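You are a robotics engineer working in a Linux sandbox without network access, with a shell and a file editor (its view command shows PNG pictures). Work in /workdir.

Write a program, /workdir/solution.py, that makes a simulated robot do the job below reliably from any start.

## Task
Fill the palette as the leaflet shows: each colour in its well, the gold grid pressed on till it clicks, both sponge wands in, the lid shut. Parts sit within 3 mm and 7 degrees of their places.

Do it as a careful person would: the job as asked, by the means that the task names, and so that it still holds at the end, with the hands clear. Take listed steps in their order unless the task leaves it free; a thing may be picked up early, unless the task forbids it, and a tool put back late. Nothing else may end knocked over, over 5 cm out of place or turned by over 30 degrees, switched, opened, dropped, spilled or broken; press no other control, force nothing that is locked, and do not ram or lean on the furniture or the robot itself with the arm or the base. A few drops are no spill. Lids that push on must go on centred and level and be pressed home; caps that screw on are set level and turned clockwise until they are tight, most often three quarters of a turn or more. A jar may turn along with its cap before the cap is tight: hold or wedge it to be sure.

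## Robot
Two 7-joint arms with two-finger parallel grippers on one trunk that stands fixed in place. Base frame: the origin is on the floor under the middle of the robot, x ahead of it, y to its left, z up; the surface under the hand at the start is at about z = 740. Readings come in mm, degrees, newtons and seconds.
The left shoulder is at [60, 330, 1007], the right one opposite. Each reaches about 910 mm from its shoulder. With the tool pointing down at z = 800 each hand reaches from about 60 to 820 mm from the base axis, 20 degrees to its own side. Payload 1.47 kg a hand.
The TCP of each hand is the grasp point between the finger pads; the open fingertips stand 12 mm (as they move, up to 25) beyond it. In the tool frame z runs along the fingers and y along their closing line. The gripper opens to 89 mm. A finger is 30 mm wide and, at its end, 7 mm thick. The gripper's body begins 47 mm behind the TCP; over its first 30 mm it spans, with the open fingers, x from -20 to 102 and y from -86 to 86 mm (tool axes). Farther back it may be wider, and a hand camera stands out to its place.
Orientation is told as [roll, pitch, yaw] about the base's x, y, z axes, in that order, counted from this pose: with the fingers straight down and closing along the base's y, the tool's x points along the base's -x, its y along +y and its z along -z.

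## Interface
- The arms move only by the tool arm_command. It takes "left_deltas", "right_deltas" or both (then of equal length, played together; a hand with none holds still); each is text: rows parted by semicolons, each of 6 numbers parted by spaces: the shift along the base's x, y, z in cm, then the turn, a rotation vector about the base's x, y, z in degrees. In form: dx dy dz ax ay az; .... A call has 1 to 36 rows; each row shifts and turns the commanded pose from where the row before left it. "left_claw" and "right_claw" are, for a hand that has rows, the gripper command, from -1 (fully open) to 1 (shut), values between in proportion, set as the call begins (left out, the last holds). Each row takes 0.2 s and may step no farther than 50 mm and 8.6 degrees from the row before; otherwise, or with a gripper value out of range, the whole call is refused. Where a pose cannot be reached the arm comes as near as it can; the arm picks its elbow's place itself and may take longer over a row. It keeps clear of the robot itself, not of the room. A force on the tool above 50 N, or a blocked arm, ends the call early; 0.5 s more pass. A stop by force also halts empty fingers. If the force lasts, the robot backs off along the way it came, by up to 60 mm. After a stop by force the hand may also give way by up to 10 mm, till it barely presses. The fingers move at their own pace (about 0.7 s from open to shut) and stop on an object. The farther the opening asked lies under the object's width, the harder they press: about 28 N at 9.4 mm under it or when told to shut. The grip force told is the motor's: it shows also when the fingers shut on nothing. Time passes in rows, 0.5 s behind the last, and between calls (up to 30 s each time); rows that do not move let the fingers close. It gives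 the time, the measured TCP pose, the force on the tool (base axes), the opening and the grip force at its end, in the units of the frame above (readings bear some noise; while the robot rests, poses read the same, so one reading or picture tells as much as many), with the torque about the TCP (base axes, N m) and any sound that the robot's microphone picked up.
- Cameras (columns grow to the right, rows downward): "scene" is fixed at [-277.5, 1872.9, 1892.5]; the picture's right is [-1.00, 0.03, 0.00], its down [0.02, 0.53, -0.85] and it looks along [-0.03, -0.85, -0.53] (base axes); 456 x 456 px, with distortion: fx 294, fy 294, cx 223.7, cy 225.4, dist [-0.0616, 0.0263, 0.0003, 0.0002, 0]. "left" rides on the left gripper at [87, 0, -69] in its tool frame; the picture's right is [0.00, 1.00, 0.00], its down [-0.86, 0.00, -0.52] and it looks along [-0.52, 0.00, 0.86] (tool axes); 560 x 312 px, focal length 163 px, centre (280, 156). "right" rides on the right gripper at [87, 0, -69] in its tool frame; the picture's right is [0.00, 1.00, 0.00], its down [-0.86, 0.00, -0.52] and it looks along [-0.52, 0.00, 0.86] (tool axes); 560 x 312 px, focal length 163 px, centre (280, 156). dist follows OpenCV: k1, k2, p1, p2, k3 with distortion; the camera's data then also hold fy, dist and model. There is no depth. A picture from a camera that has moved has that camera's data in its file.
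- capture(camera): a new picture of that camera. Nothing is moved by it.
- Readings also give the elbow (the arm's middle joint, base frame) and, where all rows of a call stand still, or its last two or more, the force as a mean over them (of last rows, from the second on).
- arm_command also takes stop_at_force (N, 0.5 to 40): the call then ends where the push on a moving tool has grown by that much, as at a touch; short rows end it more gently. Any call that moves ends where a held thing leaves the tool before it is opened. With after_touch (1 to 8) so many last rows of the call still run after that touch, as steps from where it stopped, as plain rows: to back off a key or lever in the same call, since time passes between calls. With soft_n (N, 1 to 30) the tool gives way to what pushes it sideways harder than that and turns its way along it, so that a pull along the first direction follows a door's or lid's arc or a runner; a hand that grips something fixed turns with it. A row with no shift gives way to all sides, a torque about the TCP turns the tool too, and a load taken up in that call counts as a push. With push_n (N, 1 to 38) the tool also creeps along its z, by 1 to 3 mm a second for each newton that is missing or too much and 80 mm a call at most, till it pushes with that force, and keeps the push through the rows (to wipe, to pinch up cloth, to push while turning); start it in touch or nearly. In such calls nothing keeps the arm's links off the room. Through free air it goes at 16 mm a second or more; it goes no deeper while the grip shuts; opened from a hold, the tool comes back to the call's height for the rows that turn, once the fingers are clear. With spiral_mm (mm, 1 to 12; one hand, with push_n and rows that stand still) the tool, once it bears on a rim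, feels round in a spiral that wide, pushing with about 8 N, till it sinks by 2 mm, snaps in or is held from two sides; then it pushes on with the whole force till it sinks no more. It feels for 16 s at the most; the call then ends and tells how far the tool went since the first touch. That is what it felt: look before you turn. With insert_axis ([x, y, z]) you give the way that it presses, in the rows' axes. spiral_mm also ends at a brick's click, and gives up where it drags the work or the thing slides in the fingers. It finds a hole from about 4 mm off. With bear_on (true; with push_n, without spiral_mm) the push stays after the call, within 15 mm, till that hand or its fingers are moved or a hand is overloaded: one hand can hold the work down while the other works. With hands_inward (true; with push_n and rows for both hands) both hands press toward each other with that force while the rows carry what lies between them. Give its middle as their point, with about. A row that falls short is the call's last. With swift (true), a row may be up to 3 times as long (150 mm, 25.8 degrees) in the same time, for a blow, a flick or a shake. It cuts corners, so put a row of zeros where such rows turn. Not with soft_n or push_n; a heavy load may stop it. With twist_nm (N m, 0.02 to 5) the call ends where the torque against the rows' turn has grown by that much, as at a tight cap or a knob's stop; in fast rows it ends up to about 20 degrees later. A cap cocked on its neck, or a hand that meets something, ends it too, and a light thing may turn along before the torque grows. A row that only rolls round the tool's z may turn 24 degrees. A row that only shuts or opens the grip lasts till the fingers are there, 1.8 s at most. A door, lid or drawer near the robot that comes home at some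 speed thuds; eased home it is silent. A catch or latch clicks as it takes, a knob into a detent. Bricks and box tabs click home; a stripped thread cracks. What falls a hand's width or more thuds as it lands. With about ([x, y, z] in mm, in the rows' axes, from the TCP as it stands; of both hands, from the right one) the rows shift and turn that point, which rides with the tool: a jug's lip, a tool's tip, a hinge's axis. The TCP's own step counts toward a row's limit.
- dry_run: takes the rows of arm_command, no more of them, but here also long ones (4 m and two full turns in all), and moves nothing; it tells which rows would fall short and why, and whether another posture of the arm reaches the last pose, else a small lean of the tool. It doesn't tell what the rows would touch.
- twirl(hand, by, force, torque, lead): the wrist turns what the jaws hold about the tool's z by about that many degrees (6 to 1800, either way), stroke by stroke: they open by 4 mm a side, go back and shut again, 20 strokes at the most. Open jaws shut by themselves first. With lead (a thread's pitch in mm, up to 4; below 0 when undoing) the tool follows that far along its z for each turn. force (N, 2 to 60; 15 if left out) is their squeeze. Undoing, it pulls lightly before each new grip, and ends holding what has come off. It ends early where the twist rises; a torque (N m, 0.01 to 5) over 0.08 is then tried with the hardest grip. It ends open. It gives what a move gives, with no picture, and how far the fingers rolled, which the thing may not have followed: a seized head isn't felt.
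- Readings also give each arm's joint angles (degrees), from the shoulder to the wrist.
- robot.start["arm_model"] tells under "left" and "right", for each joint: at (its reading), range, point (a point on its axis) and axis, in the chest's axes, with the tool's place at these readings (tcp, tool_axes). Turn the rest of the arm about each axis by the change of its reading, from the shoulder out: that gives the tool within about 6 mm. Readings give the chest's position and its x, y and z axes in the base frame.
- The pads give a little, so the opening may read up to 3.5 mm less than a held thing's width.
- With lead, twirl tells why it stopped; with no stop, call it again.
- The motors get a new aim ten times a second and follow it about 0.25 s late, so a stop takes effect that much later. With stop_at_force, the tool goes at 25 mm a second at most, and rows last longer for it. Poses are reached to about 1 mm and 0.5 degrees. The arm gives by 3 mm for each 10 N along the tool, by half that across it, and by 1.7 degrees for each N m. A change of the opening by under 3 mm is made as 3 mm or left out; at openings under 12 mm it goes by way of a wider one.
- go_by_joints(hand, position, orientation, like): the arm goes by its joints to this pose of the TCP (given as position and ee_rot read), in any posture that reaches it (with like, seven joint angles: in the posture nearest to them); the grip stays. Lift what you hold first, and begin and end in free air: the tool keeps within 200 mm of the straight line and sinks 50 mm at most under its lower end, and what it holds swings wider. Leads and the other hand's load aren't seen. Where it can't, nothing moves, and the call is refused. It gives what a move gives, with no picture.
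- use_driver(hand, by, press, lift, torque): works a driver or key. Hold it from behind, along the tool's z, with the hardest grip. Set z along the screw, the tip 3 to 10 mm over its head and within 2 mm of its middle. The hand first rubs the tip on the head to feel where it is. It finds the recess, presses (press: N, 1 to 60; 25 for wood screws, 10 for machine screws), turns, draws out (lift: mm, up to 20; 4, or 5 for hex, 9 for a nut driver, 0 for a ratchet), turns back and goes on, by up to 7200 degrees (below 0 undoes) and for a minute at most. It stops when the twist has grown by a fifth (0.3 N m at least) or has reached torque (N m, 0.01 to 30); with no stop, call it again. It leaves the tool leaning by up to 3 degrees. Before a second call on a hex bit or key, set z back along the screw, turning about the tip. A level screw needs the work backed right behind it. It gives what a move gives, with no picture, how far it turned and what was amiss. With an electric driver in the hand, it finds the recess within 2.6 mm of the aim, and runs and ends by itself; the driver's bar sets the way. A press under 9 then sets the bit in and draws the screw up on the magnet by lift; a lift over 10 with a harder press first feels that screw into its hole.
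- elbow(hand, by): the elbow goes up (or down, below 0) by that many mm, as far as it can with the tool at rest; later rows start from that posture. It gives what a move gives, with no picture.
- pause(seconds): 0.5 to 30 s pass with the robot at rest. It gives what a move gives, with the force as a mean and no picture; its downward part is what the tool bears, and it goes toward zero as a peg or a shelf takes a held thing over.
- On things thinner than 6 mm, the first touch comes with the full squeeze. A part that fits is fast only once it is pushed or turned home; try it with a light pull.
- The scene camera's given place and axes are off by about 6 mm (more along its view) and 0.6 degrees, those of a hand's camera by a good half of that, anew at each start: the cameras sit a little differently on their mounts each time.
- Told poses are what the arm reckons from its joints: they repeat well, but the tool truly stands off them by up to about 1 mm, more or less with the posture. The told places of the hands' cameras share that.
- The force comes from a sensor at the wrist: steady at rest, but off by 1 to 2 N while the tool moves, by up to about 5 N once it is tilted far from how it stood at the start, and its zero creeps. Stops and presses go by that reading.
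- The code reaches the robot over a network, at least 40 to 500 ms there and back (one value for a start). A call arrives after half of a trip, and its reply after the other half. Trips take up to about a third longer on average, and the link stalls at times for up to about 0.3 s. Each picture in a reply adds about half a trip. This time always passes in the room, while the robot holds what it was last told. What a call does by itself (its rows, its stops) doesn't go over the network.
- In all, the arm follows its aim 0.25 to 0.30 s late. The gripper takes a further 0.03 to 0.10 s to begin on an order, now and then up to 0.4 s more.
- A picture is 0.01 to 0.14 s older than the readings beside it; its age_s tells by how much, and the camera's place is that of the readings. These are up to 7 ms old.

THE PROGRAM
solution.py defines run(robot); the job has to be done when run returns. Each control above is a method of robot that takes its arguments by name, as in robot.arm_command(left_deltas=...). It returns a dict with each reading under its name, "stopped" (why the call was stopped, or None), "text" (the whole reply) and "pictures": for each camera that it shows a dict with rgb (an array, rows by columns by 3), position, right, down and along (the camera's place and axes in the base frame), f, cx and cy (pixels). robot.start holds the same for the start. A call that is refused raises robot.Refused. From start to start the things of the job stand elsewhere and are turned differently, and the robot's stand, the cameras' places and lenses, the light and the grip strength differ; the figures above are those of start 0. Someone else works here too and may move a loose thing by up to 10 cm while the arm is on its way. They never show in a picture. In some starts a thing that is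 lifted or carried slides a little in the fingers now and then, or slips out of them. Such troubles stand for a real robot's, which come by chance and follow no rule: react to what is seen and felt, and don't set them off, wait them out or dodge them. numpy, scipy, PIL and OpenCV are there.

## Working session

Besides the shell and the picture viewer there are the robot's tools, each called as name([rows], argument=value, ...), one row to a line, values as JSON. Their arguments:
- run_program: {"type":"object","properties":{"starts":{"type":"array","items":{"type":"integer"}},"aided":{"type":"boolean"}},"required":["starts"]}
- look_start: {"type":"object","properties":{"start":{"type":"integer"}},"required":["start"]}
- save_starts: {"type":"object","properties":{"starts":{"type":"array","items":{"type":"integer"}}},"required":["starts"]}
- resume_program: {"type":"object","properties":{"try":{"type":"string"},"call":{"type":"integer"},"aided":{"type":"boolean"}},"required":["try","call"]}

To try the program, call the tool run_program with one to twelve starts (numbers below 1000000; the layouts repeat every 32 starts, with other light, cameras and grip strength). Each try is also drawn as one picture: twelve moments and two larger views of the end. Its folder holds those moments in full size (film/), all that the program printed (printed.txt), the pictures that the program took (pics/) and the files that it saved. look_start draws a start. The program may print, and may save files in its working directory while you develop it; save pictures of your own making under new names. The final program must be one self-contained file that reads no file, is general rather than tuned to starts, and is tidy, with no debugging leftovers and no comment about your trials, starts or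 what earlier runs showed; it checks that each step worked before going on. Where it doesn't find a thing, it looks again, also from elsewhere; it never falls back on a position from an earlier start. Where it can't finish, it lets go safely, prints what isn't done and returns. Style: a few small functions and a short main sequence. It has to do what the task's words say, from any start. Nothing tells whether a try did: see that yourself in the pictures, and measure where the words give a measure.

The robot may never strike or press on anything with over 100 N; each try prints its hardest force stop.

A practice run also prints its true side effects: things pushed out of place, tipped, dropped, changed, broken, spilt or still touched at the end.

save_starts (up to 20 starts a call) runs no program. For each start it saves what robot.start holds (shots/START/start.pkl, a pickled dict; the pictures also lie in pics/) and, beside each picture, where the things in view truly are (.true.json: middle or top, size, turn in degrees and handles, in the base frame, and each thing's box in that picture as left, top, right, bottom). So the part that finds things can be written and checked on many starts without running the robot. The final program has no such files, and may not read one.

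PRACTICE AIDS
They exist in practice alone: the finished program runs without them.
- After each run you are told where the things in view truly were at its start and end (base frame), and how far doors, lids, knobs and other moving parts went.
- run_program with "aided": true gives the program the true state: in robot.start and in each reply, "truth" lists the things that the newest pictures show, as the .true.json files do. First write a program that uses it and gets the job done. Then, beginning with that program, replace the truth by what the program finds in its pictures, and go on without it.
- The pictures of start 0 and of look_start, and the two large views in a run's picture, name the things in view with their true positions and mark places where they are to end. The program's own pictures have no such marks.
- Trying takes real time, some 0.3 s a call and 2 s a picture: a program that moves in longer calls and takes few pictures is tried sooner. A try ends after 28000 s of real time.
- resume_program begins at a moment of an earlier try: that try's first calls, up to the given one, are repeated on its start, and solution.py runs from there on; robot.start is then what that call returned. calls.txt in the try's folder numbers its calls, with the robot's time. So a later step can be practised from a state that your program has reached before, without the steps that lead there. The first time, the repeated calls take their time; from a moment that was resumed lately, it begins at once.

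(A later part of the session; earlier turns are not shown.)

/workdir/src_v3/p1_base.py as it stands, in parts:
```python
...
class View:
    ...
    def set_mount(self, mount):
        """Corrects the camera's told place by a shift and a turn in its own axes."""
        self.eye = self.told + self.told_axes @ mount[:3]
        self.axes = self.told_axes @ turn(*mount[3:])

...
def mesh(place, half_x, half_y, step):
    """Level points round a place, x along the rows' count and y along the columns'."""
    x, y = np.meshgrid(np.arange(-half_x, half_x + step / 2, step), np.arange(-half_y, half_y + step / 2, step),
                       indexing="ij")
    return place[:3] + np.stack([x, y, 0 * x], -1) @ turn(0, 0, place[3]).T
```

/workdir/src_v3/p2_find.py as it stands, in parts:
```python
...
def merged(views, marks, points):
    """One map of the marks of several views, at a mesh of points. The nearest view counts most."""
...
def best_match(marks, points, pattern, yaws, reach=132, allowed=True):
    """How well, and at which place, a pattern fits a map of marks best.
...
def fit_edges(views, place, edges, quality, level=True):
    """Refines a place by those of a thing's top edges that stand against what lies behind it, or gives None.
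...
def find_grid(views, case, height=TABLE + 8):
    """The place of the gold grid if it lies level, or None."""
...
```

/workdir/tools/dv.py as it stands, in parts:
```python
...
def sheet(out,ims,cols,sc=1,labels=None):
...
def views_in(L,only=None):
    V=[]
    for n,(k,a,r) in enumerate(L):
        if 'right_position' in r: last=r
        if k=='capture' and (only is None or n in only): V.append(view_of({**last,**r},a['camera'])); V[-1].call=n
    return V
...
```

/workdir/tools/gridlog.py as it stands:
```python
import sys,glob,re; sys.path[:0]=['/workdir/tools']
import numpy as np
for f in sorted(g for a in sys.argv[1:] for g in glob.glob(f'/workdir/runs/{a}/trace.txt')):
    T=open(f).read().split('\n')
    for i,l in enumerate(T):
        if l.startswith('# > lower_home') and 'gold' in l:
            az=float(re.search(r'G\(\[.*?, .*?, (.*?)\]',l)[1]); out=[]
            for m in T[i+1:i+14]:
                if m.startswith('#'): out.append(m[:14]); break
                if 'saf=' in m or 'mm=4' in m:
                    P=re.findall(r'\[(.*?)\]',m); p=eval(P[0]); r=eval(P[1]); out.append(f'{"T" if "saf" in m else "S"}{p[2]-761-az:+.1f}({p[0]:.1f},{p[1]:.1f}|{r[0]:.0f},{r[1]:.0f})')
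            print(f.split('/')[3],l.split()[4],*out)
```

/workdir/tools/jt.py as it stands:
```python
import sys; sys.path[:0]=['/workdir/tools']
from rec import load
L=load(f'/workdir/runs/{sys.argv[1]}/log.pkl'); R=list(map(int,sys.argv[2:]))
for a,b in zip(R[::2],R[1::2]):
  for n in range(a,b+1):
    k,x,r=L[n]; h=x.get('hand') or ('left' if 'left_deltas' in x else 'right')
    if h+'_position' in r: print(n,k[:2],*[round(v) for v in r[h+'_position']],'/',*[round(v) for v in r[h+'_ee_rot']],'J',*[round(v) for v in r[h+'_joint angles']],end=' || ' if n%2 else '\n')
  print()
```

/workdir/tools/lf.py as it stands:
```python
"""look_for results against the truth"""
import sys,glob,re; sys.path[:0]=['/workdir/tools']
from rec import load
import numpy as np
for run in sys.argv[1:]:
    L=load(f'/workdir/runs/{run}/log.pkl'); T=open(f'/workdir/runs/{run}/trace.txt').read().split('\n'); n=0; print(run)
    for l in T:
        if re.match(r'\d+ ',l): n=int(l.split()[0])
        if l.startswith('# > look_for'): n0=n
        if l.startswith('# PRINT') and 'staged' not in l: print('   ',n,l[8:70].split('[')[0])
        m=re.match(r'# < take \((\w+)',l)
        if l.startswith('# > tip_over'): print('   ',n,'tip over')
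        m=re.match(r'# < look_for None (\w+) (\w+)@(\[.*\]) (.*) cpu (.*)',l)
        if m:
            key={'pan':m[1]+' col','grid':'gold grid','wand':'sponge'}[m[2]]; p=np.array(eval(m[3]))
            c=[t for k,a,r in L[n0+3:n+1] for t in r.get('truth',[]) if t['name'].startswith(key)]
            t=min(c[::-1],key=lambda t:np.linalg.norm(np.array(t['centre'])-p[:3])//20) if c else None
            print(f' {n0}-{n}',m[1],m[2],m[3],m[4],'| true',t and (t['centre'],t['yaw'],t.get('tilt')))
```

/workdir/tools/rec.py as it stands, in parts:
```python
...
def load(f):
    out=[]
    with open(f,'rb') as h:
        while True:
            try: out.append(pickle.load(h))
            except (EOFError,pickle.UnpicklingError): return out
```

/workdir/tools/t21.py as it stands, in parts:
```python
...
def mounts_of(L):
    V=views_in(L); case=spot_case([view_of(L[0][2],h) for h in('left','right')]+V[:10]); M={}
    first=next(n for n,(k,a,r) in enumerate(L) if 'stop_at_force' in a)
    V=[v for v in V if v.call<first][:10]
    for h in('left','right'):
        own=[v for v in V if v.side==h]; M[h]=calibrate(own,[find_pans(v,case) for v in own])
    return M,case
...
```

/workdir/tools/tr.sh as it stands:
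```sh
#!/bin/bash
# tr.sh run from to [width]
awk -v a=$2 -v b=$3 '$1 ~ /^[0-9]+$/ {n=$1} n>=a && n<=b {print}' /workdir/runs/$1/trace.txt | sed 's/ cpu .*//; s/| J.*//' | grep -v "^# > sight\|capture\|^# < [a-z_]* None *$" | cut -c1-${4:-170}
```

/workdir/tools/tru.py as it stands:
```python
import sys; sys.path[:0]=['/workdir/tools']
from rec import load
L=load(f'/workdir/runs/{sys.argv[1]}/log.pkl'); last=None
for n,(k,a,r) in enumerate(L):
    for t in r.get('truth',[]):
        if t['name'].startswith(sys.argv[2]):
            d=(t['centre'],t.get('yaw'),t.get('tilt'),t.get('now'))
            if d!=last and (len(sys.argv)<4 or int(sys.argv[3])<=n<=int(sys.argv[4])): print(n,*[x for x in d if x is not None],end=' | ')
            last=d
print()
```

View /workdir/view/a.png

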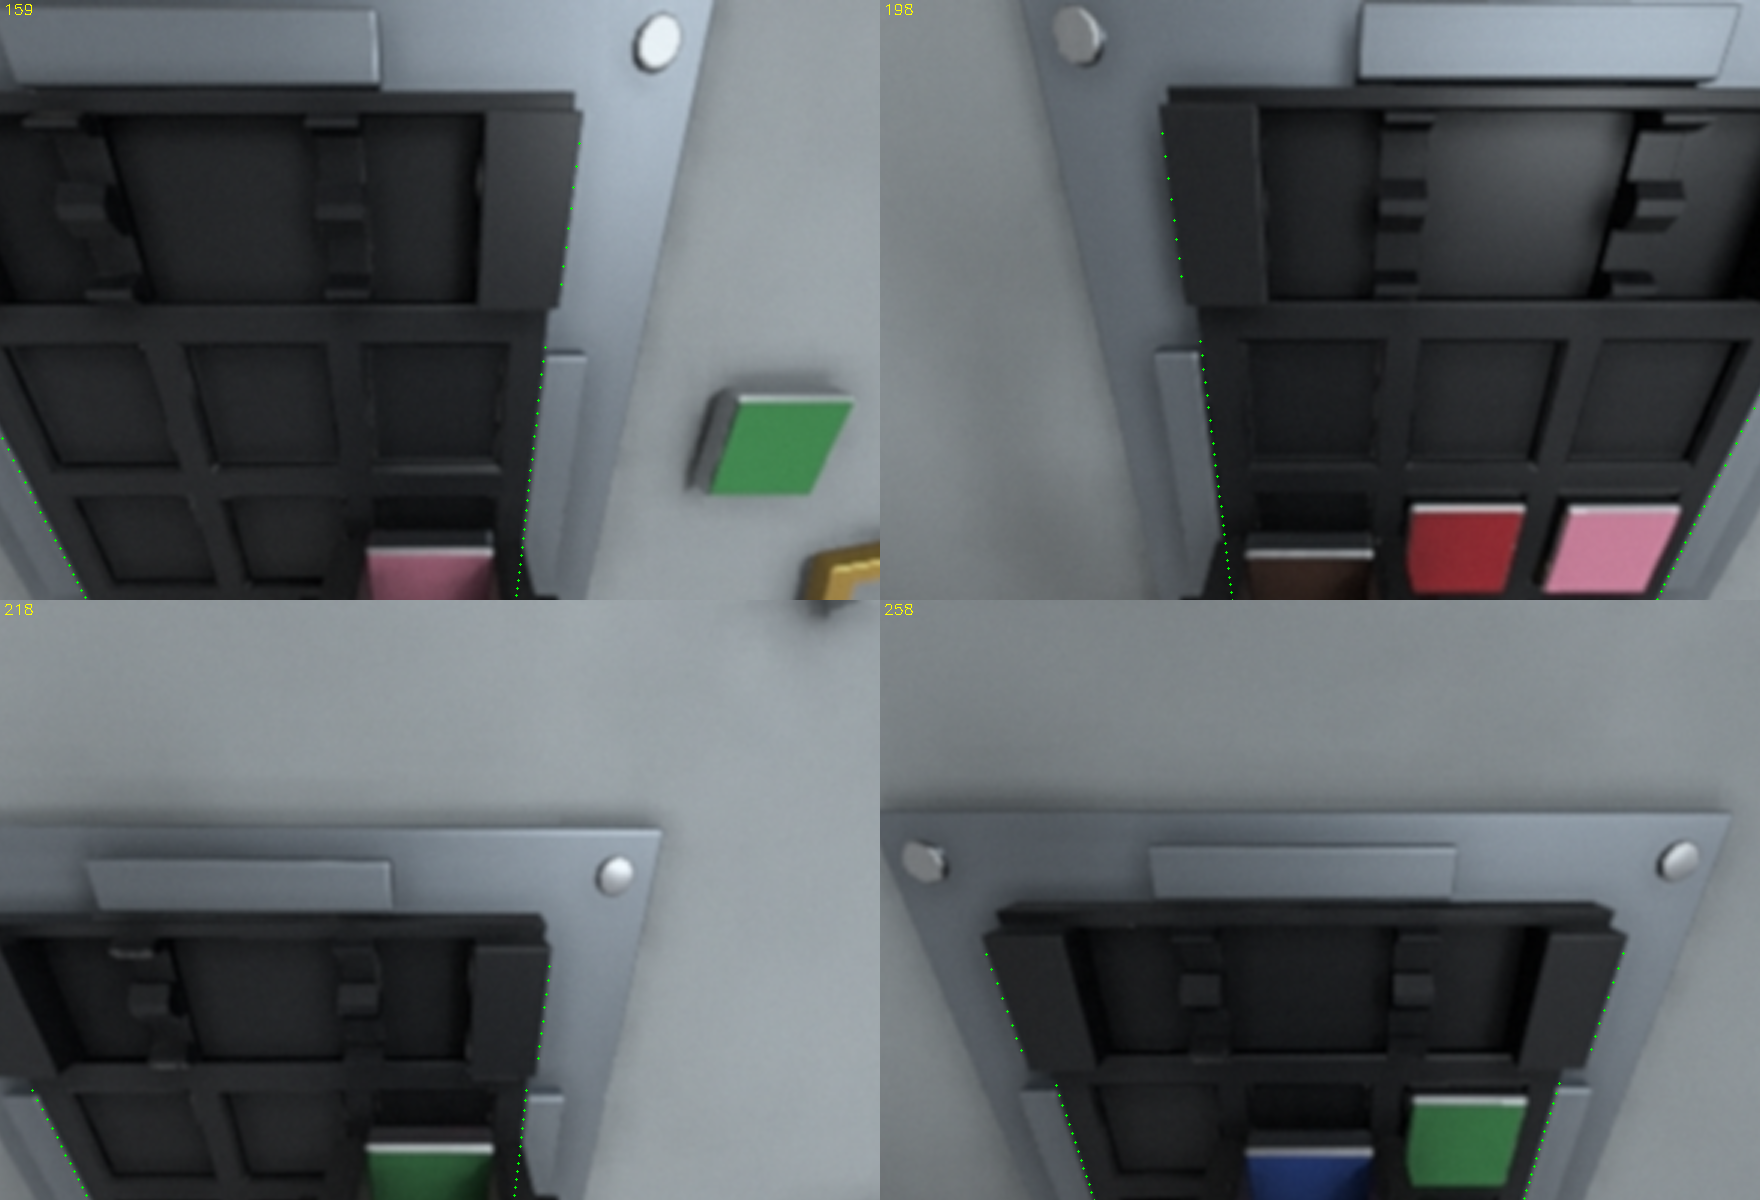

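```bash
cd /workdir; python - <<'E'
import sys,glob,collections; sys.path[:0]=['/workdir/tools']
from rec import load
for f in sorted(glob.glob('/workdir/runs/02[5-8]*/log.pkl')):
    L=load(f); seq=[]
    for n,(k,a,r) in enumerate(L):
        for t in r.get('truth',[]):
            if t['name']=='palette case':
                d=(t['centre'][0],t['centre'][1],t['yaw'])
                if not seq or seq[-1][1]!=d: seq.append((n,d))
    d0=seq[0][1]
    print(f.split('/')[3],d0,' '.join(f"{n}:{d[0]-d0[0]:.0f},{d[1]-d0[1]:.0f},{d[2]-d0[2]:.0f}" for n,d in seq[1:12]))
E
```

```text
026_start10 (522.0, -120.0, -90.0) 74:1,0,0 96:1,1,0 134:1,0,0 153:1,1,0 301:0,1,0 302:1,1,0 327:0,0,-1 328:0,0,1 353:1,0,1 355:0,0,1 378:1,0,1
026_start12 (572.0, -120.0, -90.0) 40:0,1,0 111:1,1,0 112:0,1,0 263:1,0,0 281:0,0,0 442:0,1,0 452:1,1,0
026_start13 (522.0, -70.0, -90.0) 109:0,1,0 134:0,0,0 171:1,1,0 330:0,1,0 331:1,0,1 332:0,0,1 342:1,0,1
026_start14 (522.0, -70.0, -90.0) 44:1,0,0 66:1,1,0 368:1,0,0 410:1,1,0
026_start16 (522.0, -70.0, -90.0) 86:1,0,0 88:0,-1,0 89:0,0,0 336:0,1,0 583:1,1,0
026_start9 (622.0, -70.0, -90.0) 138:0,1,0 179:0,0,0 201:1,1,0 243:1,0,0 393:1,1,0
027_start18 (522.0, -70.0, -90.0) 67:1,1,0
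027_start19 (522.0, -70.0, -90.0) 67:1,1,0 104:0,0,0 268:0,1,0 279:1,1,0
027_start20 (572.0, -120.0, -90.0) 111:0,1,0 205:0,0,0 207:0,1,0 287:0,0,0 298:1,0,0
027_start23 (622.0, -120.0, -90.0) 59:1,0,0 61:0,1,0 80:0,0,0 100:1,0,0 216:1,1,0 235:1,0,0 257:0,0,0 259:1,0,0 277:1,1,0
027_start24 (522.0, -70.0, -90.0) 69:1,0,0 125:1,1,0 144:0,0,0 184:1,1,0 227:1,0,0 296:1,1,0
027_start30 (522.0, -70.0, -90.0) 145:0,1,0 165:0,0,0 271:0,1,0 281:1,1,0
027_start31 (622.0, -70.0, -90.0) 60:1,1,0 118:0,1,0 119:0,0,0 158:0,1,0 246:0,0,0 256:1,1,0 257:1,0,0 295:1,1,0 302:1,0,0
027_start32 (622.0, -70.0, -90.0) 69:0,1,0 70:1,1,0
027_start33 (572.0, -120.0, -90.0) 40:1,0,0 99:1,1,0 118:0,0,0 119:0,1,0 120:0,0,0 165:0,0,1 219:0,1,0 318:0,0,0 319:1,1,0 320:0,0,0 346:0,1,0
027_start34 (622.0, -70.0, -90.0) 63:1,0,0 83:0,0,0 127:0,-1,0 171:0,0,0 191:0,-1,0 249:0,0,0 280:1,1,0 319:1,0,0 320:1,1,0
027_start38 (522.0, -70.0, -90.0) 115:0,1,0 254:0,1,1 265:1,1,0
027_start39 (522.0, -170.0, -90.0) 64:0,1,0 85:0,0,0 123:0,1,0 146:1,1,0 167:0,1,0 188:0,0,1 234:0,1,0 304:1,1,0
028_start203 (422.0, -70.0, -90.0) 160:0,1,0 179:0,0,0 205:0,1,0 310:1,1,0
028_start207 (422.0, -70.0, -90.0) 152:1,1,0 269:1,0,0
028_start212 (572.0, -120.0, -90.0) 210:1,0,0 211:1,1,0 296:0,0,0 307:1,0,0
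028_start213 (522.0, -70.0, -90.0) 84:1,0,0 104:1,1,0 143:0,1,0 270:0,0,0 290:1,0,0 292:0,1,0 338:0,0,0 349:1,1,0
028_start218 (622.0, -70.0, -90.0) 99:1,1,0
028_start221 (572.0, -70.0, -90.0) 125:1,1,0 262:0,1,0 309:1,0,0 310:0,0,0 311:0,1,0 336:1,1,0 377:1,0,0 399:0,0,0 400:0,1,0 421:0,0,0 422:0,1,0
028_start228 (572.0, -120.0, -90.0) 237:1,1,0 300:1,0,0 344:0,1,0 355:1,1,0
028_start232 (522.0, -70.0, -90.0) 125:1,0,0 186:1,1,0 207:1,0,0 227:1,1,0 261:1,0,0 295:0,0,-1 315:1,0,-1
028_start238 (522.0, -70.0, -90.0) 286:1,0,0 329:1,1,0
028_start241 (572.0, -120.0, -90.0) 197:1,1,0 273:1,0,0 294:0,0,0 314:1,1,0
028_start248 (522.0, -70.0, -90.0) 189:1,0,0 231:0,0,0 232:0,1,0 306:0,0,0 316:1,1,0
028_start252 (622.0, -120.0, -90.0) 43:1,0,0 45:1,1,0 178:1,0,0 237:1,1,0
```

```bash
cd /workdir; python tools/lf.py 028_start228 028_start213 028_start232 028_start241; tools/tr.sh 028_start228 222 275 190; python tools/tru.py 028_start228 green | cut -c1-800
```

```text
028_start228
    58 the right hand was stopped in row 8 (right hand): the held thi
 61-70 cream pan [616.6, -71.5, 760.0, 30.0] askew | true ([617.0, -72.0, 755.0], 121.0, 0)
    217 the right hand was stopped in row 11 (right hand): the held th
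 220-229 green pan [508.5, -122.9, 762.0, 54.0] askew | true ([509.0, -124.0, 757.0], -37.0, 18)
    237 the fingers missed the green pan
 239-247 green pan [512.5, -120.9, 762.0, 60.0] askew | true ([513.0, -121.0, 756.0], -30.0, 2)
028_start213
    144 the pink pan does not go in
 147-156 pink pan [535.6, -32.8, 756.0, 0.0] askew | true ([536.0, -31.0, 752.0], 90.0, 0)
    171 the right hand was stopped in row 8 (right hand): the held thi
 174-183 red pan [467.6, -220.0, 748.0, 54.0] flat | true ([468.0, -219.0, 744.0], -124.0, 0)
    224 the brown pan has moved in the fingers
028_start232
    34 the brown pan is not where it was
 36-44 brown pan [723.8, -21.6, 748.0, 54.0] flat | true ([723.0, -22.0, 744.0], 144.0, 0)
    300 the gold grid does not sit right
 302-310 gold grid [536.6, -69.5, 761.0, 88.8, -0.0, -0.0] askew | true ([536.0, -70.0, 757.0], -91.0, 0)
028_start241
    30 the cream pan is not where it was
 32-40 cream pan [719.7, -124.8, 748.0, 48.0] flat | true ([719.0, -124.0, 744.0], 46.0, 0)
    250 the purple pan has moved in the fingers
    299 the gold grid does not sit right
 301-309 gold grid [585.6, -120.7, 760.6, -0.2, -0.1, 0.0] askew | true ([585.0, -120.0, 757.0], -90.0, 0)
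222 arm r 4 claw=-1.0 427.5 [548.0,-82.9,840.3] [-0.1,0.1,71.8] F[-0.4,-0.6,-0.3] w 88.5   
224 arm r 13 claw=-1.0 431.2 [548.0,-82.6,840.4] [-0.1,0.4,162.0] F[-0.4,-0.1,0.2] w 88.5   
226 arm r 13 claw=-1.0 434.9 [547.4,-82.8,840.7] [0.2,-0.1,-108.0] F[-0.4,-0.3,-0.1] w 88.5   
228 arm r 13 claw=-1.0 438.6 [547.5,-82.7,840.7] [-0.3,-0.1,-18.1] F[-0.5,-0.2,0.1] w 88.5   
# < look_for None green pan@[508.5, -122.9, 762.0, 54.0] askew
# > take . green pan@[508.5, -122.9, 762.0, 54.0]
230 arm r 4 claw=0.15 447.7 [508.4,-123.3,816.3] [0.0,0.1,-36.0] F[-0.4,-0.1,0.1] w 38.5   
231 arm r 3  449.0 [508.2,-122.3,796.6] [-0.1,0.1,-36.0] F[-0.6,-0.1,-0.2] w 38.5   
232 arm r 12 saf=4.0 452.3 [508.7,-122.6,781.4] [0.0,0.1,-36.0] F[-0.4,-0.3,0.0] w 38.5 STOP 12 (right hand): the force on the tool changed by as much as was   
233 arm r 1  453.3 [508.8,-122.4,781.4] [0.0,0.0,-36.0] F[-0.7,-0.1,2.1] w 38.5   
234 arm r 2  454.4 [508.7,-122.5,781.4] [0.0,0.1,-36.0] F[-0.2,0.0,0.3] w 38.5   
235 arm r 2  455.6 [508.5,-123.5,782.6] [0.0,0.1,-36.0] F[-0.4,-0.3,-0.1] w 38.5   
236 arm r 2  456.8 [508.5,-122.5,782.3] [0.0,0.1,-36.0] F[-0.2,-0.1,-0.3] w 38.5   
237 arm r 3 claw=0.55 458.8 [509.3,-123.4,786.5] [0.1,-0.2,-36.0] F[-1.3,-2.3,3.7] w 19.2 STOP 3 (right hand): the force on the tool passed its limit at 50 N (t  
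# PRINT the fingers missed the green pan
# > recover .
238 arm r 3 claw=0.28 460.3 [508.1,-123.6,785.0] [0.1,-0.1,-36.0] F[-0.5,-0.4,-0.3] w 31.8   
239 arm r 4  461.9 [507.6,-123.4,817.7] [0.1,-0.2,-36.0] F[-0.3,-0.2,-0.3] w 31.8   
# > look_for . green pan@None
240 arm r 33 claw=-1.0 469.3 [508.0,-123.7,841.1] [0.1,0.2,70.0] F[-0.2,-0.1,-0.3] w 88.9   
242 arm r 13 claw=-1.0 473.1 [507.5,-123.0,840.9] [0.1,0.3,159.9] F[-0.2,-0.2,0.1] w 88.9   
244 arm r 13 claw=-1.0 476.9 [507.5,-123.2,840.8] [0.2,0.0,-110.3] F[-0.3,-0.3,-0.3] w 88.9   
246 arm r 13 claw=-1.0 480.6 [507.9,-123.5,840.8] [-0.2,0.1,-19.9] F[-0.3,-0.3,-0.4] w 88.9   
# < look_for None green pan@[512.5, -120.9, 762.0, 60.0] askew
# > take . green pan@[512.5, -120.9, 762.0, 60.0]
248 arm r 14 claw=0.15 491.6 [511.8,-120.0,816.2] [0.0,0.3,-119.8] F[-0.5,-0.4,-0.1] w 38.1   
249 arm r 3  493.0 [511.7,-121.4,796.9] [0.0,0.2,-119.7] F[0.0,-0.3,0.1] w 38.1   
250 arm r 12 saf=4.0 496.4 [512.0,-120.9,781.2] [-0.1,0.2,-120.2] F[-0.6,-0.1,0.5] w 38.1 STOP 12 (right hand): the force on the tool changed by as much as was   
251 arm r 1  497.4 [512.1,-120.9,781.1] [0.0,0.2,-120.2] F[-0.9,-0.3,2.3] w 38.1   
252 arm r 2  498.6 [512.0,-120.8,781.3] [0.2,-0.2,-119.7] F[-0.2,0.3,1.1] w 38.1   
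253 arm r 2  499.7 [513.0,-120.9,781.5] [0.2,-0.2,-120.2] F[-0.4,-0.2,0.2] w 38.1   
254 arm r 2  500.9 [512.0,-120.9,782.5] [-0.1,0.2,-120.2] F[0.0,-0.4,-0.2] w 38.1   
255 arm r 3 claw=0.55 502.4 [512.1,-121.1,782.8] [-0.5,-0.1,-120.2] F[-0.5,-0.7,-0.3] w 28.0   
256 arm r 4  504.0 [512.3,-121.4,815.8] [-0.1,0.2,-119.7] F[-0.2,-0.3,-0.4] w 28.0   
# < take (right,G([0.4, 0.0, 20.8],0,0.0,0.0),[547.0, -82.6, 756.0, -0.0]) 
# > lay_aside . right
# > set_down . right G([0.4, 0.0, 20.8],270,0,0.0) [439.0, -72.6, 748.0, -0.0]
257 arm r 5  505.9 [438.1,-73.2,802.5] [0.0,-0.2,-89.8] F[-0.5,-0.4,0.1] w 28.0   
258 arm r 26 saf=3.0 511.2 [439.2,-73.1,771.2] [0.0,-0.2,-89.9] F[-0.1,-0.4,-0.1] w 28.0 STOP 23 (right hand): the force on the tool changed by as much as was   
259 arm r 1  512.2 [439.4,-72.9,771.1] [0.0,-0.2,-89.9] F[-0.6,-0.2,1.9] w 28.0   
# > release right G([0.4, 0.0, 20.8],270,0,0.0) [439.0, -72.6, 748.0, -0.0]
260 arm r 3 claw=0.28 513.9 [438.9,-73.3,769.8] [0.1,-0.1,-89.9] F[-0.2,-0.2,0.0] w 31.5   
261 arm r 4  515.5 [438.6,-73.3,803.7] [0.0,-0.2,-89.8] F[-0.2,-0.3,-0.2] w 31.5   
# > take . green pan@[439.0, -72.6, 748.0, -0.0]
262 arm r 13 claw=0.01 519.0 [438.8,-73.6,801.5] [-0.2,0.0,0.0] F[-0.4,0.0,-0.1] w 43.8   
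# < sight [438.9, -72.0, 748.0, 0.8] 
264 arm r 3  520.8 [438.6,-72.5,782.4] [-0.2,0.0,0.5] F[0.0,-0.1,0.0] w 43.8   
265 arm r 16 saf=4.0 524.5 [438.6,-72.0,763.4] [-0.1,0.0,0.5] F[-0.2,-0.3,0.2] w 43.8 STOP 14 (right hand): the force on the tool changed by as much as was   
266 arm r 1  525.4 [438.6,-71.9,763.4] [-0.1,0.0,0.5] F[-1.2,-1.0,2.5] w 43.8   
267 arm r 2  526.6 [439.5,-72.0,766.7] [-0.1,0.0,1.0] F[-0.5,-0.1,-0.2] w 43.8   
268 arm r 2  527.7 [438.4,-72.3,766.7] [-0.1,0.0,1.0] F[-0.5,0.1,-0.2] w 43.8   
269 arm r 2  528.9 [439.3,-72.3,766.7] [0.4,0.0,0.5] F[-0.2,-0.2,-0.2] w 43.8   
270 arm r 3 claw=0.55 530.6 [439.3,-72.3,766.8] [0.4,0.0,0.5] F[-0.4,-0.1,-0.2] w 28.0   
271 arm r 4  532.2 [439.2,-71.4,801.4] [0.0,0.4,1.0] F[-0.5,-0.1,-0.2] w 28.0   
# < take (right,G([0.4, 0.0, 18.8],0,0.0,0.0),[547.0, -82.6, 756.0, -0.0]) 
# > seat . right G([0.4, 0.0, 18.8],0,0.0,0.0)
272 arm r 5  534.0 [547.4,-83.0,808.9] [0.0,-0.1,0.2] F[-0.6,0.1,-0.3] w 28.0   
273 arm r 3  535.3 [547.7,-82.7,789.9] [0.0,-0.1,0.1] F[-0.6,-0.5,-0.3] w 28.0   
# > seen_held green pan@None . [0.4, 0.0, 18.8]
# < seen_held [0.7, 0.0, 18.8] 
# > remeasure . (.)
# < remeasure None [585.2, -119.0, 752.0, 0.1]
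# > lower_home . right green pan@None G([0.7, 0.0, 18.8],0,0.0,0.0)
275 arm r 2  536.8 [547.2,-81.8,790.0] [0.1,-0.1,0.1] F[-0.3,-0.3,-0.1] w 28.0   
0 [412.0, -297.0, 744.0] -72.0 0 | 215 [411.0, -297.0, 744.0] -72.0 0 | 216 [412.0, -296.0, 779.0] -72.0 0 | 217 [509.0, -124.0, 757.0] -37.0 18 | 237 [512.0, -121.0, 759.0] -33.0 25 | 238 [513.0, -121.0, 756.0] -30.0 2 | 254 [513.0, -121.0, 756.0] -31.0 2 | 255 [513.0, -120.0, 756.0] -30.0 2 | 256 [513.0, -121.0, 789.0] -30.0 2 | 257 [439.0, -73.0, 776.0] 0.0 2 | 258 [440.0, -72.0, 745.0] 0.0 2 | 260 [440.0, -72.0, 744.0] 0.0 0 | 270 [440.0, -72.0, 744.0] 1.0 0 | 271 [439.0, -71.0, 779.0] 1.0 0 | 272 [548.0, -83.0, 786.0] 0.0 0 | 273 [548.0, -83.0, 767.0] 0.0 0 | 275 [548.0, -82.0, 767.0] 0.0 0 | 276 [549.0, -81.0, 767.0] 0.0 0 | 278 [548.0, -81.0, 754.0] 0.0 0 | 279 [548.0, -81.0, 752.0] 0.0 0 | 394 [549.0, -81.0, 752.0] 0.0 0 | 400 [548.0, -81.0, 752.0] 0.0 0 | 401 [549.0, -81.0, 752.0]
```

```bash
cd /workdir; python - <<'E'
import sys; sys.path[:0]=['/workdir/tools']
from rec import load
L=load('/workdir/runs/028_start228/log.pkl')
print(L[237][2]['stopped'])
E
cat tools/score.py; python tools/gridlog.py '027_*' '028_*' 2>&1 | cut -c1-250; cat tools/sub.py
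```

```text
stopped in row 3 (right hand): the force on the tool passed its limit at 50 N (the readings are from after the stop); the commanded pose is now the measured one
"""judge aided runs by the last truth in their logs"""
import sys,glob; sys.path[:0]=['/workdir/tools']
from rec import load
import numpy as np
for d in sorted(g for a in sys.argv[1:] for g in glob.glob(f'/workdir/runs/{a}')):
    L=load(d+'/log.pkl'); h=' '.join(str(r.get('heard')) for k,a,r in L if r.get('heard'))
    F=max(np.linalg.norm(r[s+'_contact_force']) for k,a,r in L for s in('left','right') if s+'_contact_force' in r)
    print(d.split('/')[-1],len(L),'maxF %.0f'%F,{w:h.count(w) for w in('snap','click','thud','crack')})
027_start18 left T+6.3(515.2,-87.9|0,0) S+1.1(517.2,-88.1|-1,0) # < lower_home
027_start19 left T+0.1(516.5,-50.7|-0,0) # < lower_home
027_start20 left T+0.1(566.7,-101.6|0,-0) # < lower_home
027_start23 right T+0.3(616.8,-138.2|0,0) # < lower_home
027_start24 right T-0.1(517.1,-88.7|0,0) # < lower_home
027_start30 left T+6.1(515.2,-51.7|-0,-0) S+0.1(516.5,-50.1|0,0) # < lower_home
027_start31 left T+5.7(615.4,-88.2|0,-0) S-0.3(615.8,-89.4|-1,1) # < lower_home
027_start32 left T+11.6(619.4,-51.1|-0,-0) T+0.6(617.2,-50.2|0,0) # < lower_home
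027_start33 left T+6.9(564.4,-99.5|-0,-0) S+5.7(561.8,-97.3|1,0) S+6.0(562.7,-92.2|-0,-0) S+4.0(564.6,-88.8|-3,-1) # PRINT the go
027_start33 left T+6.4(563.8,-99.6|-0,-0) S+0.4(566.3,-99.5|0,-0) # < lower_home
027_start34 left T+6.6(615.8,-52.2|0,0) S+0.7(615.9,-49.9|-2,0) # < lower_home
027_start38 left T+6.5(515.7,-88.4|0,-0) S+0.8(516.7,-88.8|-0,0) # < lower_home
027_start39 right T+6.5(514.6,-150.8|0,-0) S+0.7(516.1,-149.8|0,-0) # < lower_home
028_start203 left T+0.1(416.8,-88.0|-0,0) # < lower_home
028_start207 right T+11.5(418.5,-87.7|0,0) T+6.8(416.2,-87.8|-0,0) T+11.1(418.5,-87.6|0,0)
028_start212 left T+0.1(566.9,-101.9|0,-0) # < lower_home
028_start213 left T+6.3(514.9,-50.8|0,0) T+0.8(516.2,-51.3|0,-0) # < lower_home
028_start228 left T+0.4(566.5,-138.5|0,0) # < lower_home
028_start232 right T+12.2(519.0,-88.4|-0,0) T+5.8(517.1,-88.8|0,0) T+11.9(517.7,-88.5|-0,0) T+6.1(517.3,-88.8|0,-0)
028_start238 right T+6.3(515.7,-89.4|-0,0) T+11.8(517.6,-88.6|-0,0) T+6.1(515.1,-89.0|0,-0)
028_start241 right T+0.0(566.5,-138.7|-0,0) # < lower_home
028_start248 right T+7.0(515.3,-88.9|0,0) T+11.7(517.2,-88.2|-0,0) T+6.5(515.4,-88.8|0,0)
028_start252 right T+12.0(617.6,-137.5|0,-0) T+6.0(616.5,-138.2|-0,0) T-0.1(617.7,-137.5|0,-0)
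def sub(f,*pairs):
    f='/workdir/src/'+f; p=open(f).read()
    for a,b in zip(pairs[::2],pairs[1::2]):
        assert a in p,(f,a); p=p.replace(a,b)
    open(f,'w').write(p)
def cut(f,start,end,new):
    f='/workdir/src/'+f; p=open(f).read(); a=p.index(start); b=p.index(end,a) if end else len(p)
    open(f,'w').write(p[:a]+new+p[b:])
```

```bash
cd /workdir; tools/tr.sh 028_start232 283 301 170; tools/tr.sh 028_start241 288 300 170; cat > tools/t41.py <<'E'
from t21 import *
ims=[]
for run,n,c in (('028_start232',300,[537,-69.6,760.5,0]),('028_start241',299,[586,-120,760.5,0])):
    L=load(f'/workdir/runs/{run}/log.pkl'); M,case=mounts_of(L)
    v=views_in(L,[n])[0]; v.set_mount(M[v.side]); ims.append(v.rgb)
    points = mesh(np.array([*at(case, -20, -30)[:2], 761 - 3, 0]), 270, 400, 2.5)
    gold = merged([v], [np.sign(v.tone @ GOLDNESS - 0.3)], points)
    print(best_match(gold, points, grid_pattern, range(0, 90, 4)), find_grid([v],case,761), fit_edges([v],np.array(c),GRID_EDGES,GOLDNESS))
sheet('/workdir/view/a.png',ims,2,1.6)
E
python tools/t41.py
```

```text
283 arm r 1  543.1 [518.0,-88.4,792.1] [-0.2,0.2,135.0] F[0.2,-0.4,2.3] w 40.8   
284 arm r 2  544.4 [515.9,-88.5,794.9] [0.0,-0.1,135.0] F[-0.1,0.0,-0.1] w 40.8   
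285 arm r 2  545.6 [516.0,-88.4,795.0] [0.0,-0.1,135.0] F[-0.2,-0.2,0.2] w 40.8   
286 arm r 2  547.1 [517.2,-88.8,795.1] [0.2,0.1,135.2] F[-0.2,-0.3,0.4] w 40.8   
287 arm r 15 saf=3.0 549.7 [517.1,-88.8,786.0] [0.2,0.0,135.2] F[-0.1,-0.2,1.1] w 40.8 STOP 9 (right hand): the force on the tool changed by as much as was a  
288 arm r 1  550.7 [517.1,-88.7,785.9] [0.3,-0.1,135.3] F[-0.1,-0.1,2.7] w 40.8   
289 arm r 2  552.0 [517.3,-88.9,795.0] [0.0,0.3,135.2] F[-0.2,-0.4,0.0] w 40.8   
290 arm r 14 saf=3.0 553.7 [517.7,-88.5,792.1] [-0.1,0.4,135.2] F[-0.1,-0.7,1.1] w 40.8 STOP 5 (right hand): the force on the tool changed by as much as was a  
291 arm r 1  554.7 [516.6,-88.7,790.8] [0.0,0.3,135.2] F[0.1,-0.1,0.3] w 40.8   
292 arm r 2  556.0 [516.6,-88.7,795.1] [0.0,-0.5,134.7] F[0.0,0.3,0.3] w 40.8   
293 arm r 14 saf=3.0 558.5 [517.3,-88.8,786.3] [0.3,-0.4,134.8] F[0.2,-0.5,0.4] w 40.8 STOP 9 (right hand): the force on the tool changed by as much as was a  
294 arm r 1  559.6 [517.1,-88.9,785.0] [-0.1,0.0,134.9] F[0.2,-0.6,0.3] w 40.8   
295 arm r 3 n=6.0 mm=4.0 577.5 [516.3,-88.0,780.2] [0.1,0.2,133.5] F[-1.0,-12.6,9.0] w 40.8   
# > release right G([0.0, -26.9, 19.2],135,0.0,0.0) [537.0, -69.6, 761.0, 0.0]
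296 arm r 3 claw=-0.05 580.0 [516.3,-88.5,780.4] [0.1,0.1,133.6] F[0.1,-0.1,0.2] w 46.8   
297 arm r 4  581.6 [513.5,-80.0,810.7] [-0.2,-0.3,134.1] F[-0.1,0.1,0.2] w 46.8   
298 arm r 2  582.8 [516.2,-87.7,814.8] [0.1,0.1,133.6] F[0.0,0.0,0.2] w 46.8   
299 arm r 3 claw=-0.05 584.2 [516.1,-87.6,814.8] [0.1,0.1,133.6] F[-0.1,-0.4,0.1] w 46.8   
# PRINT the gold grid does not sit right
# > recover .
301 arm r 3 claw=-0.14 586.2 [516.2,-87.6,814.8] [0.1,0.1,133.6] F[-0.2,-0.4,0.1] w 50.7   
288 arm r 3 claw=0.28 513.2 [581.1,65.6,766.7] [0.1,0.0,137.9] F[0.4,0.9,0.2] w 40.7   
289 arm r 4  514.7 [580.9,65.6,801.0] [0.0,0.0,138.4] F[0.2,0.7,-0.4] w 40.7   
# < take (right,G([0.0, -26.9, 18.7],135,0.0,0.0),[585.7, -120.1, 761.0, -0.0]) 
# > seat . right G([0.0, -26.9, 18.7],135,0.0,0.0)
290 arm r 13  518.0 [565.9,-139.4,813.6] [-0.1,0.1,134.8] F[0.4,0.6,-0.4] w 40.7   
291 arm r 3  519.3 [566.7,-138.7,794.5] [-0.1,0.1,134.9] F[0.3,0.5,-0.3] w 40.7   
# > lower_home . right gold grid@None G([0.0, -26.9, 18.7],135,0.0,0.0)
293 arm r 2  520.6 [566.8,-138.8,794.7] [-0.1,0.1,134.9] F[0.3,0.5,-0.2] w 40.7   
294 arm r 14 saf=3.0 523.8 [566.5,-138.7,779.7] [-0.1,0.1,134.9] F[0.5,0.7,0.0] w 40.7 STOP 13 (right hand): the force on the tool changed by as much as was   
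295 arm r 1  524.6 [566.5,-138.7,779.7] [0.0,0.0,134.9] F[-0.3,0.4,2.2] w 40.7   
# > release right G([0.0, -26.9, 18.7],135,0.0,0.0) [585.7, -120.1, 761.0, -0.0]
296 arm r 3 claw=-0.05 526.1 [566.2,-138.8,779.0] [0.0,0.0,134.9] F[-0.1,0.2,0.9] w 46.4   
297 arm r 4  527.5 [566.1,-139.2,812.5] [0.0,0.1,134.9] F[0.2,0.7,-0.2] w 46.4   
298 arm r 3 claw=-0.05 528.8 [566.2,-139.2,812.5] [0.0,0.0,134.9] F[0.0,0.8,-0.1] w 46.4   
# PRINT the gold grid does not sit right
# > recover .
300 arm r 3 claw=-0.13 530.7 [566.2,-139.2,812.5] [0.0,0.0,134.9] F[0.1,0.7,-0.2] w 50.4   
(np.float32(0.4194717), array([539.5, -69. , 758. ,   0. ])) None [536.1 -69.  760.5  -1.3]
(np.float32(0.47883996), array([ 587. , -120.5,  758. ,    0. ])) None [ 585.7 -120.5  760.5   -0.4]
```

View /workdir/view/a.png

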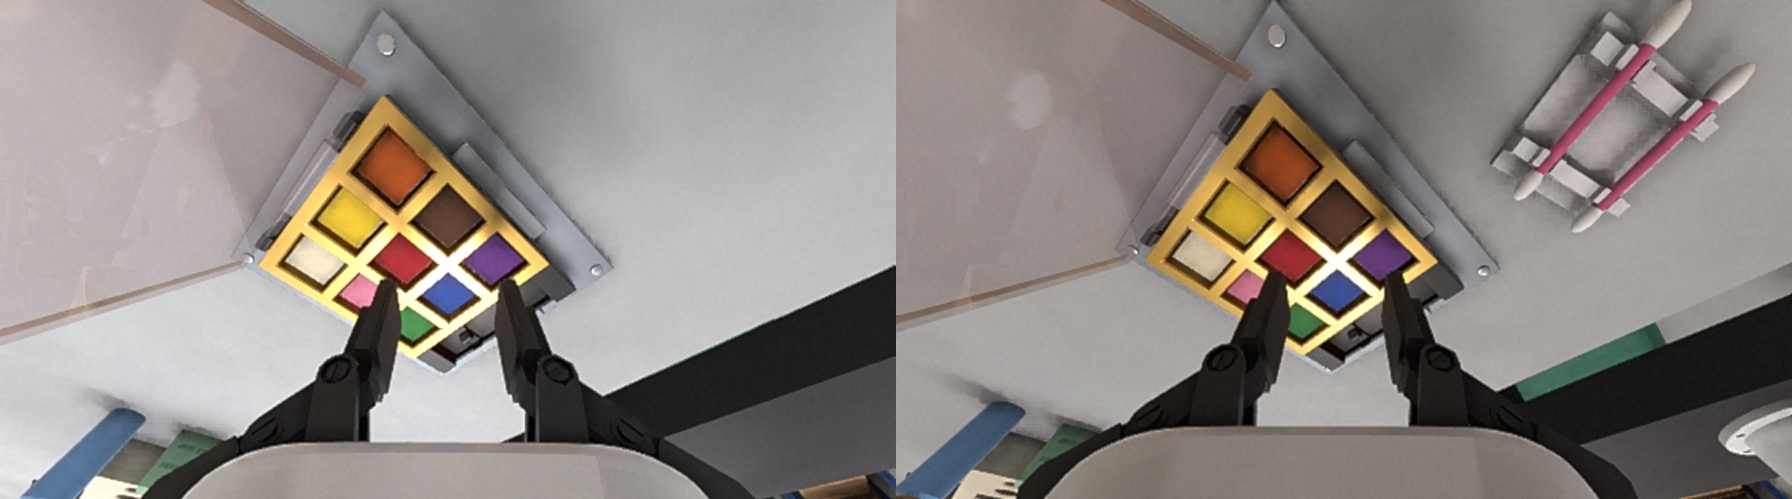

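```bash
cd /workdir; python tools/jt.py 028_start232 294 299; python tools/jt.py 028_start221 310 315; python - <<'E'
import sys; sys.path[:0]=['/workdir/tools']
from rec import load
L=load('/workdir/runs/028_start232/log.pkl')
for n in (295,296,297,298): print(L[n][1], L[n][2]['text'][:420].replace('\n',' '),'\n')
E
cat > tools/t42.py <<'E'
from t21 import *
for run in sys.argv[1:]:
    L=load(f'/workdir/runs/{run}/log.pkl'); M,case=mounts_of(L)
    g=[t for k,a,r in L[:40] for t in r.get('truth',[]) if t['name']=='gold grid'][0]['centre']
    out=[]
    for v in views_in(L)[:10]:
        v.set_mount(M[v.side])
        points = mesh(np.array([*at(case, -20, -30)[:2], 745, 0]), 270, 400, 2.5)
        gold = merged([v], [np.sign(v.tone @ GOLDNESS - 0.3)], points)
        f,p=best_match(gold, points, grid_pattern, range(0, 90, 4)); p[2]=748
        ok=np.linalg.norm(p[:2]-g[:2])<10; e=fit_edges([v],p,GRID_EDGES,GOLDNESS) is not None
        out.append(f"{f:.2f}{'T' if ok else 'f'}{'+' if e else ' '}")
    print(run,*out)
E
python tools/t42.py $(ls runs | grep '^028')
```

```text
294 ar 517 -89 785 / 0 0 135 J 45 25 -18 117 12 39 64
295 ar 516 -88 780 / 0 0 134 J 45 26 -17 117 12 38 66 || 296 ar 516 -88 780 / 0 0 134 J 45 26 -17 117 12 38 66
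297 ar 514 -80 811 / 0 0 134 J 46 22 -18 117 10 42 68 || 298 ar 516 -88 815 / 0 0 134 J 45 22 -18 117 10 43 68
299 ar 516 -88 815 / 0 0 134 J 45 22 -18 117 10 43 68 || 
310 ar 547 -71 779 / 1 0 0 J 10 32 20 109 -14 41 -143
311 ar 548 -69 779 / 0 0 0 J 10 32 20 108 -16 42 -141 || 312 ar 549 -69 779 / 0 0 0 J 10 32 20 108 -16 42 -141
313 ar 549 -62 811 / 1 0 0 J 9 29 22 107 -14 46 -142 || 314 ar 548 -70 813 / 0 0 0 J 8 28 22 108 -14 46 -143
315 ar 449 -70 801 / 0 0 0 J 8 16 26 129 -11 37 -138 || 
{'right_deltas': '0.0000 0.0000 0.0000 0.0000 0.0000 0.0000; 0.0000 0.0000 0.0000 0.0000 0.0000 0.0000; 0.0000 0.0000 0.0000 0.0000 0.0000 0.0000', 'push_n': 6.0, 'spiral_mm': 4.0} clock: 577.5 left_position: [339.9, 480.2, 1019.7] left_ee_rot: [0.2, -0.1, 108.3] left_contact_force: [0.0, 0.1, -0.2] left_mean force: [0.01, 0.06, -0.3] left_torque: [0.0, 0.0, 0.0] left_grip_width: 43.9 left_gripper_force: 0.1 left_joint angles: [-7.4, -33.0, -16.5, 136.9, -9.4, 75.4, -90.7] left_elbow: [-58.9, 329.9, 1280.0] right_position: [516.3, -88.0, 780.2] right_ee_rot: [0.1, 0.2, 133.5] right_contact_forc 

{'right_deltas': '0.0000 0.0000 0.0000 0.0000 0.0000 0.0000; 0.0000 0.0000 0.0000 0.0000 0.0000 0.0000; 0.0000 0.0000 0.0000 0.0000 0.0000 0.0000', 'right_claw': -0.04943820224719109} clock: 580.0 left_position: [340.1, 480.4, 1019.5] left_ee_rot: [0.2, -0.1, 108.3] left_contact_force: [0.1, 0.0, -0.3] left_mean force: [0.1, -0.01, -0.34] left_torque: [0.02, 0.02, 0.0] left_grip_width: 43.9 left_gripper_force: 0.0 left_joint angles: [-7.4, -33.0, -16.5, 136.9, -9.4, 75.4, -90.7] left_elbow: [-58.9, 329.9, 1280.0] right_position: [516.3, -88.5, 780.4] right_ee_rot: [0.1, 0.1, 133.6] right_contact_f 

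{'right_deltas': '0.0000 0.0000 1.1333 0.0000 0.0000 0.0000; 0.0000 0.0000 1.1333 -0.0000 0.0000 0.0000; 0.0000 0.0000 1.1333 0.0000 0.0000 0.0000; 0.0000 0.0000 0.0000 0.0000 0.0000 0.0000'} clock: 581.6 left_position: [340.1, 480.4, 1019.5] left_ee_rot: [0.2, -0.1, 108.3] left_contact_force: [0.2, 0.1, -0.4] left_torque: [-0.01, 0.03, 0.0] left_grip_width: 43.9 left_gripper_force: 0.2 left_joint angles: [-7.4, -33.0, -16.5, 136.9, -9.4, 75.4, -90.7] left_elbow: [-57.9, 330.2, 1279.9] right_position: [513.5, -80.0, 810.7] right_ee_rot: [-0.2, -0.3, 134.1] right_contact_force: [-0.1, 0.1, 0.2] right_torqu 

{'right_deltas': '0.2800 -0.8125 0.3550 -0.5505 -0.1123 -0.5747; 0.0000 0.0000 0.0000 0.0000 0.0000 0.0000'} clock: 582.8 left_position: [340.1, 480.4, 1019.5] left_ee_rot: [0.2, -0.1, 108.3] left_contact_force: [0.2, 0.1, -0.2] left_torque: [-0.01, 0.04, -0.01] left_grip_width: 43.9 left_gripper_force: 0.1 left_joint angles: [-7.4, -33.0, -16.5, 136.9, -9.4, 75.4, -90.7] left_elbow: [-59.0, 329.9, 1280.0] right_position: [516.2, -87.7, 814.8] right_ee_rot: [0.1, 0.1, 133.6] right_contact_force: [0.0, 0.0, 0.2] right_torque 

028_start203 0.97T+ 0.79T+ 0.95T+ 0.75T+ 0.24T+ 0.82T+ 0.08f  0.18T  0.77T+ 0.89T+
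028_start207 0.97T+ 0.82T+ 1.00T+ 0.93T+ 0.60T+ 0.81T+ 0.07f+ 0.59T+ 0.27T+ 0.81T+
028_start212 0.93T+ 0.92T+ 0.99T+ 0.97T+ 0.69T+ 0.85T+ 0.06f+ 0.82T+ 0.20T  0.75T+
028_start213 0.97T+ 0.81T+ 0.99T+ 0.88T+ 0.61T+ 0.60T+ 0.07f+ 0.49T+ 0.25T+ 0.82T+
028_start218 0.98T+ 0.82T+ 0.97T+ 0.91T+ 0.52T+ 0.97T+ 0.07f+ 0.22T  0.89T+ 0.89T+
028_start221 0.96T+ 0.71T+ 0.98T+ 0.90T+ 0.38T+ 0.88T+ 0.07f  0.40T+ 0.56T+ 0.95T+
028_start228 0.98T+ 0.88T+ 0.99T+ 0.95T+ 0.53T+ 0.76T+ 0.07f+ 0.53T+ 0.38T+ 0.83T+
028_start232 0.98T+ 0.57T+ 0.99T+ 0.94T+ 0.47T+ 0.85T+ 0.07f+ 0.54T+ 0.49T+ 0.95T+
028_start238 0.98T+ 0.90T+ 1.00T+ 1.00T+ 0.58T+ 0.96T+ 0.07f+ 0.52T+ 0.56T+ 0.95T+
028_start241 0.98T+ 0.64T+ 1.00T+ 0.98T+ 0.54T+ 0.99T+ 0.06f+ 0.46T+ 0.76T+ 0.96T+
028_start248 0.97T+ 0.81T+ 0.98T+ 0.92T+ 0.48T+ 0.97T+ 0.07f+ 0.31T+ 0.74T+ 0.92T+
028_start252 0.95T+ 0.72T+ 0.99T+ 0.98T+ 0.60T+ 0.83T+ 0.08f  0.74T+ 0.44T+ 0.89T+
```

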